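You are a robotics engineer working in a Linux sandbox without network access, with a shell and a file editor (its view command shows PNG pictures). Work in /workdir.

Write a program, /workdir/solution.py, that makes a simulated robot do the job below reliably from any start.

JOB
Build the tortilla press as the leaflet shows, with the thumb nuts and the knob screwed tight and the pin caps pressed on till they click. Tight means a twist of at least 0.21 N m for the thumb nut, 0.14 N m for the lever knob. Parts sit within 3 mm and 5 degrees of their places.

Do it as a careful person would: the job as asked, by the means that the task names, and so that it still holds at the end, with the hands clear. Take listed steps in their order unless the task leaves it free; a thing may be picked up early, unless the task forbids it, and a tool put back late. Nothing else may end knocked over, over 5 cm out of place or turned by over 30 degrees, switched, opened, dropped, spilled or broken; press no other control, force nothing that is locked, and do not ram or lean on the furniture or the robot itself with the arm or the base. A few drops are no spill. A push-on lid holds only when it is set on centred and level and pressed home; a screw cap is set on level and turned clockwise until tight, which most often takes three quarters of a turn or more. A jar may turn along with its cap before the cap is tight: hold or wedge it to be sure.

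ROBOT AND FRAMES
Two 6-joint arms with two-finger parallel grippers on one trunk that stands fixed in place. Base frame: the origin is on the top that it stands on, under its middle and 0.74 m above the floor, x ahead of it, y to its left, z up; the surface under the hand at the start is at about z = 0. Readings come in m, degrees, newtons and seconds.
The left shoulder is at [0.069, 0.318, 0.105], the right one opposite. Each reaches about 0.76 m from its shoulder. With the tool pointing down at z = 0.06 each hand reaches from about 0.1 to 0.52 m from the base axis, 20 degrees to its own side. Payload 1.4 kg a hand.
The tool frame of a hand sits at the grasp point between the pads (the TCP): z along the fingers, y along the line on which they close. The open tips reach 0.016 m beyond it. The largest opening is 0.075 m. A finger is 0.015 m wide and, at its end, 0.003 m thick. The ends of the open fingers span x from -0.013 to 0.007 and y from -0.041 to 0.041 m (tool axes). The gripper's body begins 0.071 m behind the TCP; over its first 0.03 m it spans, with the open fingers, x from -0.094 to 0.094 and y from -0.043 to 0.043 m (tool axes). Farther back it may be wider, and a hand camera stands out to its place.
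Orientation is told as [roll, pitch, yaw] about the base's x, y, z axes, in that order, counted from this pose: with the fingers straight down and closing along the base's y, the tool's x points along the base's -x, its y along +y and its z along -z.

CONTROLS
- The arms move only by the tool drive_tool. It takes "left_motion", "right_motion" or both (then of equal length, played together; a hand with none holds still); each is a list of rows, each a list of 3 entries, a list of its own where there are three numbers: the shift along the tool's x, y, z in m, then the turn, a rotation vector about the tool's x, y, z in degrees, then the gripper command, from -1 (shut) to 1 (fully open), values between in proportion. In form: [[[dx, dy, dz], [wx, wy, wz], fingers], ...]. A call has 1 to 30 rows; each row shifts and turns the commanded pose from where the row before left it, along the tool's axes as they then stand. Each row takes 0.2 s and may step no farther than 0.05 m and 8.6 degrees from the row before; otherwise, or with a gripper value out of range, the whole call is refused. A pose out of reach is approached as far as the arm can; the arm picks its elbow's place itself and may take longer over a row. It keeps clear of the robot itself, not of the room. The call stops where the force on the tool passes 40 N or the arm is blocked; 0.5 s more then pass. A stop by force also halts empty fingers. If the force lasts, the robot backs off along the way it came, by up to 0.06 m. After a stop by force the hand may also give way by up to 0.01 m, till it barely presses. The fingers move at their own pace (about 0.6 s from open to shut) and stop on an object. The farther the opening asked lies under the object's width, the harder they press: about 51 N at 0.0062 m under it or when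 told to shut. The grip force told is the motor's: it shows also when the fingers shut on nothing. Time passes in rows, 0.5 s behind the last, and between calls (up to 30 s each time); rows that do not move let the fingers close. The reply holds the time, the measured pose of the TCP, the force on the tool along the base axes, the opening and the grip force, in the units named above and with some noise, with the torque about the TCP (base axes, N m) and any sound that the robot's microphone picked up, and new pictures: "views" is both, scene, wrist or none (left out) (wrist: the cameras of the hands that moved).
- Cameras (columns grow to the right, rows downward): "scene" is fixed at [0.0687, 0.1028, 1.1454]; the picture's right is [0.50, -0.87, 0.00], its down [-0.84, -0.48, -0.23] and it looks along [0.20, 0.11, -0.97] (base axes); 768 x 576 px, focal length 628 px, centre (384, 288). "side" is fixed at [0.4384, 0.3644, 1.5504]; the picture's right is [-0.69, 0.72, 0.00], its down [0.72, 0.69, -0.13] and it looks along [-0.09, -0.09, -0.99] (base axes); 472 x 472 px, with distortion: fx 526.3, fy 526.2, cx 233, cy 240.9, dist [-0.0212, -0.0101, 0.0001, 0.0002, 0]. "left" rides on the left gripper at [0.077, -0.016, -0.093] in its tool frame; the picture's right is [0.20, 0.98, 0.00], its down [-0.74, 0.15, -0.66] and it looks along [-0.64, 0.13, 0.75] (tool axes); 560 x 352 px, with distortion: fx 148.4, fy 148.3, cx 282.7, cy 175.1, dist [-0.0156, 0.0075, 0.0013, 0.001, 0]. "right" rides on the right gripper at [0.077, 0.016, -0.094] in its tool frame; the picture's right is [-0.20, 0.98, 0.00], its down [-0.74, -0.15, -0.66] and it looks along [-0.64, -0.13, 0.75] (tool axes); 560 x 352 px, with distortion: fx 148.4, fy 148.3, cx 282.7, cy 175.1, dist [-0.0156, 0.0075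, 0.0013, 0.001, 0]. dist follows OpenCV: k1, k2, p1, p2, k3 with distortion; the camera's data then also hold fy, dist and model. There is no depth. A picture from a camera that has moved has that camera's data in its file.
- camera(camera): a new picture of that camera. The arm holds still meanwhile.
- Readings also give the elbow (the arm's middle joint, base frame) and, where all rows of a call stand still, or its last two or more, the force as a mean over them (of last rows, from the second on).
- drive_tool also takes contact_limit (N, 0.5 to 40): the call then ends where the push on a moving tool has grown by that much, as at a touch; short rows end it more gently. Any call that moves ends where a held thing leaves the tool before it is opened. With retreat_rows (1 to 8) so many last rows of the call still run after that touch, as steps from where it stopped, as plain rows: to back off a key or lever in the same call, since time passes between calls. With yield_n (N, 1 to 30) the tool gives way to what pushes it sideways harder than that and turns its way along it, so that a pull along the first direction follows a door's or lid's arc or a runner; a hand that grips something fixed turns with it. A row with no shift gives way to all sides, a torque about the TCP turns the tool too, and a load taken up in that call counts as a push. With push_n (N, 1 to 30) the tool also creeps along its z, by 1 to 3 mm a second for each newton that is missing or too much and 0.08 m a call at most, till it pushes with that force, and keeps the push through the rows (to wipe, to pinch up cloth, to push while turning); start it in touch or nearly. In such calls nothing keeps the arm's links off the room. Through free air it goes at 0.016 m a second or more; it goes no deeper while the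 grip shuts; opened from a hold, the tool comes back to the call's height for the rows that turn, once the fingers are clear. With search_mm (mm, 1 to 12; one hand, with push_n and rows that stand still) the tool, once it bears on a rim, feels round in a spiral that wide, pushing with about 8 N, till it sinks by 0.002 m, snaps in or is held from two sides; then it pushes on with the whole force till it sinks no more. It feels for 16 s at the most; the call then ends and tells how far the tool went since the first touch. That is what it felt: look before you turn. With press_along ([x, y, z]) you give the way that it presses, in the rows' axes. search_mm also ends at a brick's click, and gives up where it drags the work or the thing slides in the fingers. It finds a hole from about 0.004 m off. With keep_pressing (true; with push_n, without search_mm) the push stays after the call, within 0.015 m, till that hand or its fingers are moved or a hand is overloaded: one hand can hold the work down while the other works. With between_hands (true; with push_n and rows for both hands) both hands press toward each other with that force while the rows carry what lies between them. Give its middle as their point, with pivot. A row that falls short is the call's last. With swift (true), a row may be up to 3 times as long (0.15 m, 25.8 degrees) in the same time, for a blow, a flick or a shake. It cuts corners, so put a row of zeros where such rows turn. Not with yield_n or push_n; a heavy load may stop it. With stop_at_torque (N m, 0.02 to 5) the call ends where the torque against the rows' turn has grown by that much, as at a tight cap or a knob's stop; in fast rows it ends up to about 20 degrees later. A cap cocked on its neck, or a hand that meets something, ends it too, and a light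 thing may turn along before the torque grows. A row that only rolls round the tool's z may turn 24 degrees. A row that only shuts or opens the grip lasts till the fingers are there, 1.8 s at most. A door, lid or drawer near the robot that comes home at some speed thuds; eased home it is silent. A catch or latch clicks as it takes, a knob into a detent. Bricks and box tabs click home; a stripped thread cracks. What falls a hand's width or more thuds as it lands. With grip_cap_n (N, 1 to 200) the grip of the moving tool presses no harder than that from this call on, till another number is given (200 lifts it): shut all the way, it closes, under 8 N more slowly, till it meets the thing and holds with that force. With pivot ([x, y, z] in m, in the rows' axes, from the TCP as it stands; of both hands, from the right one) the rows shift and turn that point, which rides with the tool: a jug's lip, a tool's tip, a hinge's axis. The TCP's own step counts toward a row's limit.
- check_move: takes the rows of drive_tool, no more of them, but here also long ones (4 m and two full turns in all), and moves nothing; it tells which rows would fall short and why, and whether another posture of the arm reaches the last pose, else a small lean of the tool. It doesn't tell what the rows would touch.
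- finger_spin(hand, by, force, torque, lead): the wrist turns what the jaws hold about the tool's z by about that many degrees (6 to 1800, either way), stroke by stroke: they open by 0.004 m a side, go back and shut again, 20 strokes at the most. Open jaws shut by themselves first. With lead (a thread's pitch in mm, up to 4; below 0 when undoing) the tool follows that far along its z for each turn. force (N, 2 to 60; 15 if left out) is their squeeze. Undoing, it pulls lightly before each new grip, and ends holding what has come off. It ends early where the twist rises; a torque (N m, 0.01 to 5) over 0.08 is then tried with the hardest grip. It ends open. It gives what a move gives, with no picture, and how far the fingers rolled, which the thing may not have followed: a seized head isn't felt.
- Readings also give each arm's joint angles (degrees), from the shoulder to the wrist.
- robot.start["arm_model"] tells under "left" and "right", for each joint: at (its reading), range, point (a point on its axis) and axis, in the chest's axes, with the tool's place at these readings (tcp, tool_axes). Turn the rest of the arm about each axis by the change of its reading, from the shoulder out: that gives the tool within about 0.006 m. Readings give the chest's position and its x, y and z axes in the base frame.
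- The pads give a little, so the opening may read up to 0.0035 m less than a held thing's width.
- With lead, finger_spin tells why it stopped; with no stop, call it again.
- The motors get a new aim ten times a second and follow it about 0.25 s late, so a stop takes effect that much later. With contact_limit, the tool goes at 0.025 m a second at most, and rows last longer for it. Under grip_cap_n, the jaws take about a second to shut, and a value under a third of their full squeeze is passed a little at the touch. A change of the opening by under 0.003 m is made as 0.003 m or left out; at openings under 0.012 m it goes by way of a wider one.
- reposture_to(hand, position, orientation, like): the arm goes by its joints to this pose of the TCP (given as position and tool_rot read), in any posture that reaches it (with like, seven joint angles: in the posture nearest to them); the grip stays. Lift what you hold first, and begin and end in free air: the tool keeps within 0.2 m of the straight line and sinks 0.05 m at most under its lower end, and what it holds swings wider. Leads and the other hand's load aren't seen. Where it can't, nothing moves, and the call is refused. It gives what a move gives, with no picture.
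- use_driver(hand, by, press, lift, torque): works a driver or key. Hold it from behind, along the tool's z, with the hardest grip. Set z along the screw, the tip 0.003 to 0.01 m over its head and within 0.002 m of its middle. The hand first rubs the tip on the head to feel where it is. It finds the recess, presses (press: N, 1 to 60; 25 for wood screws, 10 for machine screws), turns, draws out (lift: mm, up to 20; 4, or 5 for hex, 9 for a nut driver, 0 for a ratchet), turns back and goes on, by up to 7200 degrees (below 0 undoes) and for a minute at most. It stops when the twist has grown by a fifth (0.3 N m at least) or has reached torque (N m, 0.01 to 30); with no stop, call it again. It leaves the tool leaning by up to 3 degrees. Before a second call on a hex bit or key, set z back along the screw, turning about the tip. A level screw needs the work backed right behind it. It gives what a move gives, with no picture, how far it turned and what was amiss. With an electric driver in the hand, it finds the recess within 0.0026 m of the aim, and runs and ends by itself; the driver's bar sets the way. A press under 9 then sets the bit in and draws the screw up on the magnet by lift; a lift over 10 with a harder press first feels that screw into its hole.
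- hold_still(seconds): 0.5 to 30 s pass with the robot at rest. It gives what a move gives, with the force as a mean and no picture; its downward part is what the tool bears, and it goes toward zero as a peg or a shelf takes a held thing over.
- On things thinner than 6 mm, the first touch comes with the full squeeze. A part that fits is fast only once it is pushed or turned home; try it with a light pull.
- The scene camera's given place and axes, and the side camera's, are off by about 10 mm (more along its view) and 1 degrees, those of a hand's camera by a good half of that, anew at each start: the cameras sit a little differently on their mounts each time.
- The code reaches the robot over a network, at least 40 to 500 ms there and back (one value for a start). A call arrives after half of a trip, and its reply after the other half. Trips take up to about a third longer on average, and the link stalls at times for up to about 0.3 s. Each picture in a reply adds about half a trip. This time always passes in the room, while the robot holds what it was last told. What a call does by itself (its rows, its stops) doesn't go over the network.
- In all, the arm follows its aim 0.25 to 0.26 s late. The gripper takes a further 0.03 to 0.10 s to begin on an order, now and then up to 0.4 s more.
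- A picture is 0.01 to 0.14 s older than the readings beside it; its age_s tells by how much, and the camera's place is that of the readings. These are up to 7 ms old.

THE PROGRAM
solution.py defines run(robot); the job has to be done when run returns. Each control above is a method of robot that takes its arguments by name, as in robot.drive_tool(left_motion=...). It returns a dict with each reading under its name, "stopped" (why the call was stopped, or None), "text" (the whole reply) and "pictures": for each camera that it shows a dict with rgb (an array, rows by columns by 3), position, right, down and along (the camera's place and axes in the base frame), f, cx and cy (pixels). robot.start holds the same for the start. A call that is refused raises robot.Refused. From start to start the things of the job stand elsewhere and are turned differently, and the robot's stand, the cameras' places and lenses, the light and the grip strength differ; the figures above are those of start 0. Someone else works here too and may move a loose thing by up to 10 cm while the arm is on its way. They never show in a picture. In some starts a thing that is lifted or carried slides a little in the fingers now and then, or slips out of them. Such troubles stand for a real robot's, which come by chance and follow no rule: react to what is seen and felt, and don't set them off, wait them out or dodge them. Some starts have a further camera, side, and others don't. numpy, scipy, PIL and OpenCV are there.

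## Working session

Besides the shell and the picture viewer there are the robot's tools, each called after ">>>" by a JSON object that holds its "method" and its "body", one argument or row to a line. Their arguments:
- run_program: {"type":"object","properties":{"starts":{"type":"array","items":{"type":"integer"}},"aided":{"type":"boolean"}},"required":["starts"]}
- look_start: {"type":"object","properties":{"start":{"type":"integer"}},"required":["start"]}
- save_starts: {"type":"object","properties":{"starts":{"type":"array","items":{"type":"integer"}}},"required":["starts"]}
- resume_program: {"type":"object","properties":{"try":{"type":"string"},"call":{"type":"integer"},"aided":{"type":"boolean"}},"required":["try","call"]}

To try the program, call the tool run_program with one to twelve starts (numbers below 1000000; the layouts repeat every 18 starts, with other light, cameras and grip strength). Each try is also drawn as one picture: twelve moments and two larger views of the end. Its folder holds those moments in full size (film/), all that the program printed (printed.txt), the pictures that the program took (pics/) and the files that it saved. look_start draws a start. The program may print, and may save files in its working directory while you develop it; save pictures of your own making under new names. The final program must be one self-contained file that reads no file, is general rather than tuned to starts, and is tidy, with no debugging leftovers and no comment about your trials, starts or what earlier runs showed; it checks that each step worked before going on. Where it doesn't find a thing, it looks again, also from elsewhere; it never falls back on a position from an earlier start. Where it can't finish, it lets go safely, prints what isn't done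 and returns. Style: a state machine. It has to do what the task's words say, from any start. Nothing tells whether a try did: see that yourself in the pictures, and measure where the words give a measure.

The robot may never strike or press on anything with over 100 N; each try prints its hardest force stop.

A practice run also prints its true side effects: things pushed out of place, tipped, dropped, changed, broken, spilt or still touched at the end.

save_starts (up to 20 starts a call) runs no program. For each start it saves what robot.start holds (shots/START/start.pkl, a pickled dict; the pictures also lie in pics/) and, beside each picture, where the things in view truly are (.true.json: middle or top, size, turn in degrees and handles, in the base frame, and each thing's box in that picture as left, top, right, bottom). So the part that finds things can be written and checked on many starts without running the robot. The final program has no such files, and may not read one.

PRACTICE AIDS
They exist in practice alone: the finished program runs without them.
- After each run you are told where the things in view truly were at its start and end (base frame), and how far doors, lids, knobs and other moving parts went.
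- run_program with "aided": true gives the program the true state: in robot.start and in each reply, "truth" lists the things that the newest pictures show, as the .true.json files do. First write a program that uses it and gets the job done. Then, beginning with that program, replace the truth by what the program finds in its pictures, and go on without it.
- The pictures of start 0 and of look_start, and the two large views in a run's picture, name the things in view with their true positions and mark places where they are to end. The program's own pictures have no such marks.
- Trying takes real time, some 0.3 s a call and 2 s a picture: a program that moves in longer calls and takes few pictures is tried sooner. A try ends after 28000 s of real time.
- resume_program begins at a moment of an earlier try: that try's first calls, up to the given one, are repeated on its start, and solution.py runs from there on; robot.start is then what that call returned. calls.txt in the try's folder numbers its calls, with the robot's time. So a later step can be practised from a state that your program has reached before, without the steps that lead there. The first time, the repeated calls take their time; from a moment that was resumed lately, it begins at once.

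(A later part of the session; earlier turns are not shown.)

```bash
cd /workdir; cat src/s1_math.py src/s2_shapes.py
```

```text
"""Builds the tortilla press with two arms.

The parts are found in the pictures by fitting edge models of them. One Kalman filter holds the
places of the parts together with the errors of the arms and cameras. A planner picks hands, grips
and paths, and a state machine goes through the leaflet's steps, checking each one.

Lengths are in m and angles in degrees, but the part drawings are in mm and twists hold radians.
"""
import itertools
from collections import namedtuple

import cv2
import numpy as np
from scipy.sparse.csgraph import dijkstra
from scipy.spatial import cKDTree
from scipy.spatial.distance import cdist
from scipy.spatial.transform import Rotation

MM = 0.001
DEG = np.pi / 180
X, Y, Z = np.eye(3)


class Trouble(Exception):
    """A step did not go as planned."""


# ---------------------------------------------------------------------------------------------
# Poses
# ---------------------------------------------------------------------------------------------

def norm(v):
    return np.linalg.norm(v, axis=-1)


def unit(v):
    return v / np.maximum(norm(v), 1e-12)[..., None]


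def grid(*axes):
    return np.stack(np.meshgrid(*axes, indexing="ij"), -1).reshape(-1, len(axes))


def pose(R=None, p=(0, 0, 0)):
    T = np.eye(4)
    if R is not None:
        T[:3, :3] = R
    T[:3, 3] = p
    return T


def shift(x=0.0, y=0.0, z=0.0):
    return pose(None, (x, y, z))


def turn(axis, degrees):
    """Poses turned about axis number 0, 1 or 2; takes one angle or an array of them."""
    a = np.radians(degrees)
    i, j = (axis + 1) % 3, (axis + 2) % 3
    T = np.zeros(np.shape(a) + (4, 4))
    T[..., axis, axis] = T[..., 3, 3] = 1
    T[..., i, i] = T[..., j, j] = np.cos(a)
    T[..., j, i] = np.sin(a)
    T[..., i, j] = -T[..., j, i]
    return T


def inv(T):
    U = np.zeros_like(T)
    U[..., :3, :3] = np.swapaxes(T[..., :3, :3], -1, -2)
    U[..., :3, 3] = -(U[..., :3, :3] @ T[..., :3, 3:])[..., 0]
    U[..., 3, 3] = 1
    return U


def apply(T, points):
    """Moves a point or a list of points by a pose, or by each of a stack of poses."""
    points = np.asarray(points, float)
    origin = T[..., :3, 3] if points.ndim == 1 else T[..., None, :3, 3]
    return points @ np.swapaxes(T[..., :3, :3], -1, -2) + origin


def twist(d):
    """The pose of a shift and a rotation vector; takes one or a stack."""
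    d = np.asarray(d, float)
    if d.ndim == 1:
        return pose(cv2.Rodrigues(d[3:])[0], d[:3])
    T = np.tile(np.eye(4), (len(d), 1, 1))
    T[:, :3, :3] = Rotation.from_rotvec(d[:, 3:]).as_matrix()
    T[:, :3, 3] = d[:, :3]
    return T


def untwist(T):
    return np.r_[T[:3, 3], Rotation.from_matrix(T[:3, :3]).as_rotvec()]


def adjoint(T):
    R, (x, y, z) = T[:3, :3], T[:3, 3]
    A = np.zeros((6, 6))
    A[:3, :3] = A[3:, 3:] = R
    A[:3, 3:] = np.array([[0, -z, y], [z, 0, -x], [-y, x, 0]]) @ R
    return A


def between(A, B, shares):
    """Poses on the straight way from A to B."""
    return A @ twist(np.outer(shares, untwist(inv(A) @ B)))


def apart(A, B):
    """The distance and the angle between two poses."""
    d = untwist(inv(A) @ B)
    return norm(d[:3]), norm(d[3:]) / DEG


def heading(T):
    return np.degrees(np.arctan2(T[1, 0], T[0, 0]))


def spread(mm, degrees):
    """The covariance of a twist from its deviations, each one number or three."""
    return np.diag(np.r_[np.ones(3) * mm * MM, np.ones(3) * degrees * DEG] ** 2)


# ---------------------------------------------------------------------------------------------
# Part drawings (mm). x runs from the lever bracket to the hinge, y along the pins, z up.
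# ---------------------------------------------------------------------------------------------

SMOOTH, CREASE, LINE = 0, 1, 2
AXES = {"z": [0, 1, 2], "y": [1, 2, 0]}


def ring(outline, level, axis="z"):
    """A flat outline set at a level: (x, y) points along z, or (z, x) points along y."""
    return np.c_[outline, np.full(len(outline), level)][:, AXES[axis]]


def disc(radius, centre=(0, 0), corners=24):
    a = (np.arange(corners) + 0.5) * 2 * np.pi / corners
    return np.c_[np.cos(a), np.sin(a)] * radius * 2 / (1 + np.cos(np.pi / corners)) + centre


def octagon(across):
    points = disc(1, corners=8)
    return points / points.max() * across / 2


def oblong(u0, u1, v0, v1, radius=0):
    corners = ((u1, v1, -1, -1), (u0, v1, 1, -1), (u0, v0, 1, 1), (u1, v0, -1, 1))
    points = []
    for k, ((u, v, su, sv), r) in enumerate(zip(corners, np.broadcast_to(radius, 4))):
        a = np.radians(90 * k + np.linspace(0, 90, 5 if r else 1))
        points += list(np.c_[u + r * (su + np.cos(a)), v + r * (sv + np.sin(a))])
    return np.array(points)


class Shape:
    """Convex solids, with points sampled along their edges and a box round each."""

    def __init__(self, step=1.5):
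        self.step = step
        self.samples, self.solids, self.boxes, self.hulls = [], [], [], []

    def edges(self, starts, ends, faces_a, faces_b, kinds):
        kinds = np.broadcast_to(kinds, len(starts))
        for a, b, face_a, face_b, kind in zip(starts, ends, faces_a, faces_b, kinds):
            length = norm(b - a)
            count = max(1, round(length / self.step))
            shares = (np.arange(count)[:, None] + 0.5) / count
            common = np.r_[(b - a) / length, face_a, face_b, kind, length / count * MM]
            self.samples.append(np.c_[(a + (b - a) * shares) * MM, np.tile(common, (count, 1))])
        return self

    def loft(self, rings, sharp=40, unseen=(), rounding=0.0):
        """A solid through rings of points; those numbered in unseen show no edge."""
        G = np.array(rings, float)
        H = np.roll(G, -1, 1)
        centre = G.mean((0, 1))
        sides = unit(np.cross(H[1:] - G[:-1], G[1:] - H[:-1]))
        outward = (G[1:] + H[1:] + G[:-1] + H[:-1]) / 4 - centre
        sides *= np.sign((outward * sides).sum((1, 2)))[:, None, None]
        ends = [unit(np.cross(G[i] - G[i].mean(0), H[i] - G[i].mean(0)).sum(0)) for i in (0, -1)]
        ends = [e * np.sign(e @ (G[i].mean(0) - centre)) for e, i in zip(ends, (0, -1))]
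        faces = [np.broadcast_to(ends[0], G[0].shape), *sides, np.broadcast_to(ends[1], G[0].shape)]
        runs = [(G[i], H[i], faces[i], faces[i + 1]) for i in range(len(G)) if i not in unseen]
        runs += [(G[i], G[i + 1], side, np.roll(side, 1, 0)) for i, side in enumerate(sides)]
        for a, b, face_a, face_b in runs:
            creased = (face_a * face_b).sum(1) < np.cos(sharp * DEG)
            self.edges(a, b, face_a, face_b, creased * CREASE)
        hull = G.reshape(-1, 3) * MM
        normals = np.vstack([sides.reshape(-1, 3), ends])
        low, high = hull.min(0), hull.max(0)
        middle = (low + high) / 2
        self.solids.append((normals, (hull @ normals.T).max(0), middle, norm(hull - middle).max()))
        self.boxes.append((middle, (high - low) / 2, rounding * MM))
        self.hulls.append(hull)
        return self

    def prism(self, outline, a, b, axis="z", **options):
        return self.loft([ring(outline, a, axis), ring(outline, b, axis)], **options)

    def lathe(self, profile, centre=(0, 0), axis="z", **options):
        rounding = max(r for r, _ in profile) if axis == "z" else 0
        rings = [ring(disc(r, centre), level, axis) for r, level in profile]
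        return self.loft(rings, rounding=rounding, **options)

    def circle(self, radius, centre, level, facing, axis="z", kind=CREASE, corners=24):
        """The rim of a hole, or a drawn line, on a flat face."""
        G = ring(disc(radius, centre, corners), level, axis)
        face = ring(np.zeros((corners, 2)), facing, axis)
        return self.edges(G, np.roll(G, -1, 0), face, face, kind)

    def done(self):
        table = np.vstack(self.samples)
        self.points, self.tangents, self.faces_a, self.faces_b = np.split(table[:, :12], 4, 1)
        self.kinds, self.lengths = table[:, 12:].T
        self.low, self.high = self.points.min(0), self.points.max(0)
        self.middle = (self.low + self.high) / 2
        self.radius = norm(self.points - self.middle).max()
        cells = np.round(self.points / min(0.014, self.radius / 2))
        self.skeleton = self.points[np.unique(cells, axis=0, return_index=True)[1]]
        return self

    def facing(self, eye):
        """Which samples lie on an outline or a crease as seen from eye."""
        sight = eye - self.points
        a, b = (sight * self.faces_a).sum(1) > 0, (sight * self.faces_b).sum(1) > 0
        return np.flatnonzero((a != b) | (a & (self.kinds != SMOOTH)))

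    def hides(self, eye, points, grow=-0.2 * MM):
        """Which points the solids, grown a little, hide from eye."""
        far = norm(points - eye)
        rays = (points - eye) / far[:, None]
        hidden = np.zeros(len(points), bool)
        for normals, offsets, middle, radius in self.solids:
            along = rays @ (middle - eye)
            passing = ((middle - eye) ** 2).sum() - along ** 2 < (radius + 2 * abs(grow)) ** 2
            i = np.flatnonzero(passing & (along - radius < far) & ~hidden)
            if len(i):
                rate = rays[i] @ normals.T
                at = (offsets + grow - normals @ eye) / np.where(np.abs(rate) < 1e-9, 1e-9, rate)
                enter = np.maximum(np.where(rate < 0, at, -1).max(1), 0)
                hidden[i] = enter < np.minimum(np.where(rate >= 0, at, 9).min(1), far[i] - 0.3 * MM)
        return hidden


BOARD_TOP, STUD_TOP, FOOT = 24.1, 40.0, 3.0
FORK_X, FORK_STUD_Y, FORK_HOLE_Z = -117.6, 57.0, 77.2
HINGE_X, HINGE_STUD_Y, HINGE_HOLE_Z = 118.9, 67.8, 35.2
EAR_INSIDE, EAR_OUTSIDE, EAR_ABOVE_HOLE = 14.9, 18.7, 12.8
PLATE_HOLE_X, RIB_TOP, PEGS_X, PEG_TOP = 118.0, 48.4, -9.9, 60.1
PAD_TOP = 16.0
LEVER_HOLE_X, LEVER_HOLE_Z, LEVER_TOP, LEVER_STUD_X, LEVER_STUD_TOP = -110.0, 10.7, 21.1, 108.5, 32.1
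SHANK, PIN_HEAD, CAP_LENGTH = 52.3, 16.9, 17.3
STUDS = [(x, side * y) for x, y in ((FORK_X, FORK_STUD_Y), (HINGE_X, HINGE_STUD_Y))
         for side in (1, -1)]


def stud(shape, centre, bottom, top, radius=2.9):
    return shape.lathe([(radius, bottom), (radius, top - 1), (radius - 0.8, top)], centre, sharp=95)


def draw_base():
    shape = Shape(2.5).prism(oblong(-144.6, 144.6, -94.7, 94.7, 2.6), -0.6, BOARD_TOP)
    shape.circle(82.3, (1, 0), BOARD_TOP, 1, kind=LINE, corners=96)
    for centre in STUDS:
        stud(shape, centre, BOARD_TOP, STUD_TOP)
    return shape


def draw_bracket(reach, stud_y, hole_z):
    shape = Shape().prism(oblong(-18, 18, -reach, reach, 5.2), -0.3, FOOT)
    ear = oblong(FOOT, hole_z + EAR_ABOVE_HOLE, -13.7, 13.7, (4.6, 0, 0, 4.6))
    for side in (-1, 1):
        shape.circle(3.9, (0, side * stud_y), FOOT, 1)
        shape.prism(ear, side * EAR_INSIDE, side * EAR_OUTSIDE, "y")
        shape.circle(4.8, (hole_z, 0), side * EAR_INSIDE, -side, "y")
        shape.circle(4.8, (hole_z, 0), side * EAR_OUTSIDE, side, "y")
    return shape


def draw_plate():
    shape = Shape(2).prism(oblong(-90, 90, -90, 90, 12), -0.3, 15.9, rounding=12)
    shape.prism(oblong(16.8, RIB_TOP, -74.8, 132, (4, 4, 0, 4)), -14, 14, "y")
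    for side in (-1, 1):
        shape.circle(4.3, (35, PLATE_HOLE_X), side * 14, side, "y")
        stud(shape, (PEGS_X + side * 25, 0), RIB_TOP, PEG_TOP, 3.75)
    return shape


def draw_lever():
    shape = Shape().prism(oblong(-0.3, LEVER_TOP, -123.2, 123.2, 4.5), -13.9, 13.9, "y")
    for side in (-1, 1):
        shape.circle(4.3, (LEVER_HOLE_Z, LEVER_HOLE_X), side * 13.9, side, "y")
    return stud(shape, (LEVER_STUD_X, 0), LEVER_TOP, LEVER_STUD_TOP)


def draw_pad():
    shape = Shape().prism(oblong(-40, 40, -14, 14, 5), -0.3, PAD_TOP, rounding=5)
    return shape.circle(4.65, (-25, 0), PAD_TOP, 1).circle(4.65, (25, 0), PAD_TOP, 1)


def draw_nut():
    shape = Shape().lathe([(13.6, 4.1), (13.6, 13.2)]).lathe([(9.3, 0), (9.3, 4.1)])
    return shape.circle(3, (0, 0), 13.7, 1, corners=12)


def draw_knob():
    head = [(17.55, 15.4), (17.55, 27.4), (16.5, 29.5), (9.3, 32.5), (1, 33.5)]
    return Shape().lathe([(10.9, 0), (10.9, 15.4)]).lathe(head, sharp=70)


def draw_pin():
    """Its origin lies under the head; the shank points along -y."""
    shape = Shape().prism(octagon(21.4), 0, PIN_HEAD, "y")
    return shape.lathe([(3.9, 0), (3.9, -45), (2.2, -SHANK)], axis="y")


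def draw_cap():
    """Its origin lies in the mouth, which faces +y."""
    return Shape().prism(octagon(21.9), -CAP_LENGTH, 0, "y").circle(5.2, (0, 0), 0, 1, "y")


def draw_rest():
    shape = Shape().prism(oblong(-45, 45, -12, 12), -0.3, 7, unseen=(1,))
    for a, b in ((-45, -34.3), (-25.7, 25.7), (34.3, 45)):
        shape.prism(oblong(a, b, -12, 12), 7, 11.8, unseen=(0,))
    return shape


def draw_leaflet():
    return Shape(4).prism(oblong(0, 3, -210, 210), 0, 297)


def draw_stand():
    """The robot's fixed parts in the base frame."""
    shape = Shape(20).lathe([(52, 0), (52, 115)]).lathe([(25, 115), (25, 400)], (-8, 0))
    shape.prism(oblong(-120, 20, -60, 60), 400, 700)
    for y in (-300, 300):
        shape.prism(oblong(22, 98, y - 102, y + 102, 8), 0, 8, rounding=8)
        shape.lathe([(45, 8), (45, 110)], (60, y))
    return shape


SHAPES = {
    "base": draw_base().done(),
    "fork": draw_bracket(73, FORK_STUD_Y, FORK_HOLE_Z).done(),
    "hinge": draw_bracket(83.9, HINGE_STUD_Y, HINGE_HOLE_Z).done(),
    "plate": draw_plate().done(),
    "lever": draw_lever().done(),
    "pad": draw_pad().done(),
    "nut": draw_nut().done(),
    "knob": draw_knob().done(),
    "pin": draw_pin().done(),
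    "cap": draw_cap().done(),
    "rest": draw_rest().done(),
    "leaflet": draw_leaflet().done(),
}
STAND = draw_stand().done()

# The lines of the two fingers that a hand's camera sees, with y counted outward from the pad.
FINGER_LINES = {
    "carrier": ([(5.8, 2.8, 15.8), (6.35, 7.35, -12.3), (5.85, 23.3, -49), (5.1, 24.2, -68)],
                [(5.8, 2.8, 15.8), (3.6, 0.5, 15.9), (-6.7, -0.2, 13), (-59.4, 3.2, -44.1)]),
    "runner": ([(5.8, 2.4, 15.8), (6.05, 7.4, -12.5), (6.3, 24.8, -54.5), (6.4, 24.75, -62.1)],
               [(5.8, 2.4, 15.8), (4.1, 0.2, 15.9), (-9, -0.2, 13), (-57.3, 2.5, -43.8)]),
}
FINGER_SECTIONS = ((16, 2.6, -7), (-12, 7.5, -30), (-51, 24, -64), (-72, 24.5, -80))


def draw_finger_lines(side, opening):
    shape = Shape()
    for name, outward in (("carrier", side), ("runner", -side)):
        for line in FINGER_LINES[name]:
            points = (np.array(line) + Y * opening / MM / 2) * (1, outward, 1)
            front = np.tile(X, (len(points) - 1, 1))
            shape.edges(points[:-1], points[1:], front, front, CREASE)
    return shape.done()


def draw_finger(outward):
    shape = Shape(20)
    rings = [[(6.2, 0, z), (6.2, outward * thick, z), (back, outward * thick * 0.6, z), (back, 0, z)]
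             for z, thick, back in FINGER_SECTIONS]
    for i in range(len(rings) - 1):
        shape.loft(rings[i:i + 2])
    return shape.prism(oblong(-12, 6.5, *sorted((outward * 24, -outward * 38))), -77, -65).done()


FINGERS = {outward: draw_finger(outward) for outward in (-1, 1)}
PALM = Shape(20).prism(oblong(-87, 6.5, -46, 46), -100, -73).lathe([(32, -200), (32, -100)], (-44, 0))
PALM.done()
```

```bash
cd /workdir; cat src/s3_vision.py src/s4_belief.py
```

```text
# ---------------------------------------------------------------------------------------------
# Pictures, and fitting a shape's edges to one
# ---------------------------------------------------------------------------------------------

PIXEL_CENTRE = np.array([-0.35, -0.31])
OPPONENT_COLOURS = np.array([[0.33, 0.34, 0.33], [0.7, 0, -0.7], [-0.4, 0.8, -0.4]], np.float32)
FIT_ROUNDS = ((6, (3, 2)), (4, (1.5, 1, 1)), (2.5, (0.8, 0.7)))
Fit = namedtuple("Fit", "offset information pull score size")


class Picture:
    def __init__(self, data):
        self.rgb = data["rgb"]
        self.size = np.array(self.rgb.shape[1::-1])
        self.focal = np.array([data["f"], data.get("fy", data["f"])])
        self.centre = np.array([data["cx"], data["cy"]]) + PIXEL_CENTRE
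        self.distortion = np.array(data.get("dist", np.zeros(5)), float)
        axes = np.array([data["right"], data["down"], data["along"]]).T
        self.stated_pose = pose(Rotation.from_matrix(axes).as_matrix(), data["position"])
        self.colours = cv2.GaussianBlur(self.rgb.astype(np.float32) @ OPPONENT_COLOURS.T, (0, 0), 0.6)
        self.maps = {}

    def project(self, points):
        """The pixels of points given in the camera's frame."""
        depth = np.maximum(points[..., 2], 1e-3)
        x, y = (np.clip(points[..., i] / depth, -2.6, 2.6) for i in (0, 1))
        k1, k2, p1, p2, k3 = self.distortion.tolist()
        r2 = x * x + y * y
        scale = 1 + r2 * (k1 + r2 * (k2 + r2 * k3)) + 2 * p1 * y + 2 * p2 * x
        return np.stack([x * scale + p2 * r2, y * scale + p1 * r2], -1) * self.focal + self.centre

    def rays(self, pixels):
        ideal = (np.asarray(pixels, float) - self.centre) / self.focal
        rays = np.c_[ideal, np.ones(len(ideal))]
        for _ in range(5):
            rays[:, :2] += (pixels - self.project(rays)) / self.focal * 0.8
        return rays

    def shows(self, points, pixels, border=3):
        inside = (pixels > border) & (pixels < self.size - 1 - border)
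        return inside[..., 0] & inside[..., 1] & (points[..., 2] > 0.02)

    def across(self, points, tangents):
        """Unit normals, in the picture, of edges through points."""
        along = unit(self.project(points + tangents * 1e-4) - self.project(points))
        return np.stack([-along[..., 1], along[..., 0]], -1)

    def motion(self, points, normals):
        """How far each edge point moves along its normal for a twist in the camera's frame."""
        pixels = self.project(points)
        pull = np.stack([((self.project(points + axis * 1e-5) - pixels) * normals).sum(1) / 1e-5
                         for axis in (X, Y, Z)], 1)
        return np.c_[pull, np.cross(points, pull)]

    def outline(self, shape, T, hidden, gap=1.5):
        """The samples of a shape at T that can be seen, about gap pixels apart, with weights."""
        eye = inv(T)[:3, 3]
        chosen = shape.facing(eye)
        points = apply(T, shape.points[chosen])
        pixels = self.project(points)
        ahead = self.project(points + shape.tangents[chosen] @ T[:3, :3].T * 1e-4)
        spans = norm(ahead - pixels) * shape.lengths[chosen] / 1e-4 * self.shows(points, pixels)
        keep = np.diff(np.floor(np.r_[0, np.cumsum(spans)] / gap)) > 0
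        keep[keep] = ~shape.hides(eye, shape.points[chosen[keep]])
        keep[keep] = ~hidden(points[keep])
        return chosen[keep], np.clip(spans[keep] / gap, 1, 2)

    def edge_peaks(self, pixels, normals, is_line, reach):
        """Offsets and strengths of the four clearest edges on each normal."""
        steps = np.arange(-reach - 1.5, reach + 1.51, 0.5)
        middle = pixels[:, None] + normals[:, None] * steps[:, None]
        aside = np.c_[normals[:, 1], -normals[:, 0]][:, None]
        a, b, c = (cv2.remap(self.colours, (middle + k * aside).astype(np.float32), None,
                             cv2.INTER_CUBIC, borderMode=cv2.BORDER_REPLICATE) for k in (-1, 0, 1))
        profile = (a + b + c) / 3
        step = norm(profile[:, 4:] - profile[:, :-4]) / 2 + norm(profile[:, 3:-1] - profile[:, 1:-3])
        dip = 2 * (profile[:, 4:, 0] + profile[:, :-4, 0] - 2 * profile[:, 2:-2, 0])
        response = np.where(is_line[:, None], dip, step)
        before, here, after = response[:, :-2], response[:, 1:-1], response[:, 2:]
        strength = np.maximum(here - 1.5 * norm(c - a)[:, 3:-3] - 4, 0) * (here > before) * (here >= after)
        bend = np.maximum(2 * here - before - after, 1e-6)
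        offsets = steps[3:-3] + np.clip(0.25 * (after - before) / bend, -0.5, 0.5)
        best = np.argsort(-strength, axis=1)[:, :4]
        return np.take_along_axis(offsets, best, 1), np.take_along_axis(strength, best, 1)

    def edge_maps(self, blur):
        """For eight directions, how near each pixel is to an edge running that way."""
        if blur not in self.maps:
            gx, gy = (cv2.Sobel(self.colours, cv2.CV_32F, *d) / 8 for d in ((1, 0), (0, 1)))
            xx, xy, yy = (cv2.GaussianBlur((a * b).sum(2), (0, 0), 0.8)
                          for a, b in ((gx, gx), (gx, gy), (gy, gy)))
            width = 2 * (blur // 2) + 1
            maps = []
            for angle in np.arange(8) * np.pi / 4:
                power = (xx - yy) * float(np.cos(angle)) + 2 * xy * float(np.sin(angle)) - 0.4 * (xx + yy)
                edge = np.maximum(np.sqrt(np.maximum(power, 0) / 0.6) - 1.5, 0)
                edge /= edge + 6
                near = cv2.GaussianBlur(cv2.dilate(edge, np.ones((width, width))), (0, 0), blur * 0.6)
                maps.append(near - 0.7 * cv2.blur(edge, (6 * width + 1, 6 * width + 1)))
            self.maps[blur] = np.array(maps)
        return self.maps[blur]

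    def rough_scores(self, points, tangents, poses, blur):
        """How well edge points meet the picture's edges under each of many poses."""
        maps, scores = self.edge_maps(blur), []
        for some in np.array_split(poses, 1 + len(poses) * len(points) // 40000):
            placed = apply(some, points)
            pixels = self.project(placed)
            along = self.project(placed + tangents @ np.swapaxes(some[:, :3, :3], 1, 2) * 1e-4) - pixels
            direction = np.rint(np.arctan2(along[..., 0], -along[..., 1]) / np.pi * 8).astype(int) % 8
            shown = self.shows(placed, pixels, 1)
            cells = np.rint(pixels).astype(int) * shown[..., None]
            scores.append((maps[direction, cells[..., 1], cells[..., 0]] * shown).mean(1))
        return np.concatenate(scores)


def match_edges(offsets, strengths, expected, sigma):
    """For each point, the miss to its likeliest edge and how good that match is."""
    misses = offsets - expected[:, None]
    quality = strengths / (strengths + 20) * np.exp(-0.5 * (misses / sigma) ** 2)
    best = quality.argmax(1)[:, None]
    return np.take_along_axis(misses, best, 1)[:, 0], np.take_along_axis(quality, best, 1)[:, 0]


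def refine(picture, shape, T, prior, hidden, offset):
    """Pulls the shape, at T @ twist(offset) in the camera's frame, onto the picture's edges."""
    stiffness = np.linalg.inv(prior)
    for reach, sigmas in FIT_ROUNDS:
        U = T @ twist(offset)
        chosen, weights = picture.outline(shape, U, hidden)
        if len(chosen) < 8:
            return None
        points = apply(U, shape.points[chosen])
        pixels = picture.project(points)
        normals = picture.across(points, shape.tangents[chosen] @ U[:3, :3].T)
        motion = picture.motion(points, normals) @ adjoint(U)
        motion[:, :3] = motion[:, :3] @ twist(offset)[:3, :3].T
        pairs = cKDTree(pixels).query_pairs(3.0, output_type="ndarray")
        a, b = pairs.T
        beside = np.abs(((pixels[a] - pixels[b]) * normals[a]).sum(1)) > 0.5
        crowded = np.unique(pairs[beside & (np.abs((normals[a] * normals[b]).sum(1)) > 0.92)])
        weights[crowded] *= 0.2
        peaks = picture.edge_peaks(pixels, normals, shape.kinds[chosen] == LINE, reach)
        step = np.zeros(6)
        for sigma in np.repeat(sigmas, 2):
            misses, quality = match_edges(*peaks, motion @ step, sigma)
            trust = weights * quality / max(sigma, 1) ** 2 / (1 + weights.sum() / 600)
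            information = motion.T @ (motion * trust[:, None])
            step += np.linalg.solve(information + stiffness,
                                    motion.T @ (trust * misses) - stiffness @ (offset + step))
        offset = offset + step
    quality = match_edges(*peaks, motion @ step, 0.8)[1]
    return Fit(offset, information, (information + stiffness) @ offset,
               weights @ quality / weights.sum(), weights.sum())


def first_guesses(picture, shape, T, prior, hidden):
    """Offsets to refine from: where the prior is wide, the best of a grid laid over it."""
    chosen = picture.outline(shape, T, hidden, gap=3)[0]
    if len(chosen) < 5:
        return []
    chosen = chosen[::1 + len(chosen) // 90]
    points = apply(T, shape.points[chosen])
    motion = picture.motion(points, picture.across(points, shape.tangents[chosen] @ T[:3, :3].T))
    root = np.linalg.cholesky(prior)
    _, pixels, axes = np.linalg.svd(motion @ adjoint(T) @ root / np.sqrt(len(chosen)), False)
    if pixels[0] < 1.5:
        return [np.zeros(6)]
    for blur in (2, 3, 4, 6, 8, 12):
        counts = np.floor(3.2 * pixels / blur / 0.9).astype(int)
        if np.prod(2 * counts + 1) < 9000:
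            break
    trials = grid(*(np.arange(-n, n + 1) * 0.9 * blur / max(p, 1e-3) for n, p in zip(counts, pixels)))
    trials = trials[norm(trials) < 3.8]
    offsets = trials @ axes @ root.T
    scores = picture.rough_scores(shape.points[chosen], shape.tangents[chosen], T @ twist(offsets), blur)
    scores -= 0.003 * norm(trials) ** 2
    guesses = []
    while len(guesses) < 3 and scores.max() > -1:
        best = scores.argmax()
        guesses.append(offsets[best])
        scores[norm((trials - trials[best]) * pixels) < 2 * blur] = -9
    return guesses


def fit_shape(picture, shape, T, prior, hidden):
    """The best fit of a shape near T, or None where too little of it is in view."""
    guesses = first_guesses(picture, shape, T, prior, hidden)
    fits = [refine(picture, shape, T, prior, hidden, guess) for guess in guesses]
    return max(filter(None, fits), default=None,
               key=lambda fit: fit.score - 0.004 * fit.offset @ np.linalg.solve(prior, fit.offset))


# ---------------------------------------------------------------------------------------------
# What is believed: a tree of frames under one Kalman filter
# ---------------------------------------------------------------------------------------------

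def evidence(fit, prior):
    """The log likelihood of a fit under a prior, up to a constant."""
    offset = np.linalg.solve(np.linalg.inv(prior) + fit.information, fit.pull)
    return (fit.pull @ offset - np.linalg.slogdet(np.eye(6) + fit.information @ prior)[1]) / 2


class Belief:
    def __init__(self):
        self.frames = []
        self.covariance = np.zeros((0, 0))

    def add(self, frame, covariance):
        """Makes room for a frame's errors and tells where they stand in the state."""
        old = len(self.covariance)
        self.covariance = np.pad(self.covariance, (0, len(covariance)))
        self.covariance[old:, old:] = covariance
        self.frames.append(frame)
        return slice(old, old + len(covariance))

    def relation(self, viewer, frame):
        """The pose of frame in viewer, its Jacobian by the state, and its covariance."""
        T = inv(viewer.pose) @ frame.pose
        A = frame.jacobian() - adjoint(inv(T)) @ viewer.jacobian()
        return T, A, A @ self.covariance @ A.T + spread(0.1, 0.04)

    def absorb(self, viewer, frame, fit):
        """Takes in a fit of frame as seen from viewer."""
        T, A, before = self.relation(viewer, frame)
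        gain = np.linalg.solve(before, A @ self.covariance).T
        after = np.linalg.inv(np.linalg.inv(before) + fit.information)
        offset = after @ fit.pull
        goal = T @ twist(A @ gain @ offset)
        for _ in range(2):
            errors = gain @ offset
            for each in self.frames:
                each.correct(errors[each.span])
            offset = untwist(inv(frame.pose) @ viewer.pose @ goal)
        self.covariance -= gain @ (before - after) @ gain.T
        self.covariance = (self.covariance + self.covariance.T) / 2


class Frame:
    """A frame whose pose in its parent, or in the room, is estimated."""

    def __init__(self, belief, parent, local, covariance):
        self.belief, self.parent, self.local = belief, parent, local
        self.span = belief.add(self, covariance)

    @property
    def pose(self):
        return self.local if self.parent is None else self.parent.pose @ self.local

    def own_jacobian(self):
        return np.eye(6)

    def jacobian(self):
        if self.parent is None:
            J = np.zeros((6, len(self.belief.covariance)))
        else:
            J = adjoint(inv(self.local)) @ self.parent.jacobian()
        J[:, self.span] += self.own_jacobian()
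        return J

    def correct(self, error):
        self.local = self.local @ twist(error)

    def blur(self, covariance, keep=1.0):
        """Keeps a share of the frame's present error and adds a fresh one."""
        P = self.belief.covariance
        P[self.span] *= keep
        P[:, self.span] *= keep
        P[self.span, self.span] += covariance

    def put(self, parent, local, covariance):
        """Sets the frame anew, forgetting where it was."""
        self.parent, self.local = parent, local
        self.blur(covariance, keep=0)

    def hand_to(self, parent):
        """Changes the parent and keeps the pose."""
        J, T = self.jacobian(), self.pose
        self.parent, self.local = parent, T if parent is None else inv(parent.pose) @ T
        if parent is not None:
            J -= adjoint(inv(self.local)) @ parent.jacobian()
        P = self.belief.covariance
        P[self.span] = J @ P
        P[:, self.span] = P @ J.T


class Thing(Frame):
    def __init__(self, belief, kind, local, covariance):
        super().__init__(belief, None, local, covariance)
        self.kind = kind

    @property
    def shape(self):
        return SHAPES[self.kind]

    @property
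    def centre(self):
        return apply(self.pose, self.shape.middle)

    def looseness(self, mm, degrees, axes=None):
        """The covariance of shifts and turns along axes (the room's if None) about its middle."""
        axes = pose(None, self.centre) if axes is None else axes
        A = adjoint(inv(self.pose) @ axes)
        covariance = A @ spread(mm, degrees) @ A.T
        if self.kind in ("nut", "knob"):
            covariance[5] = covariance[:, 5] = 0
        return covariance
```

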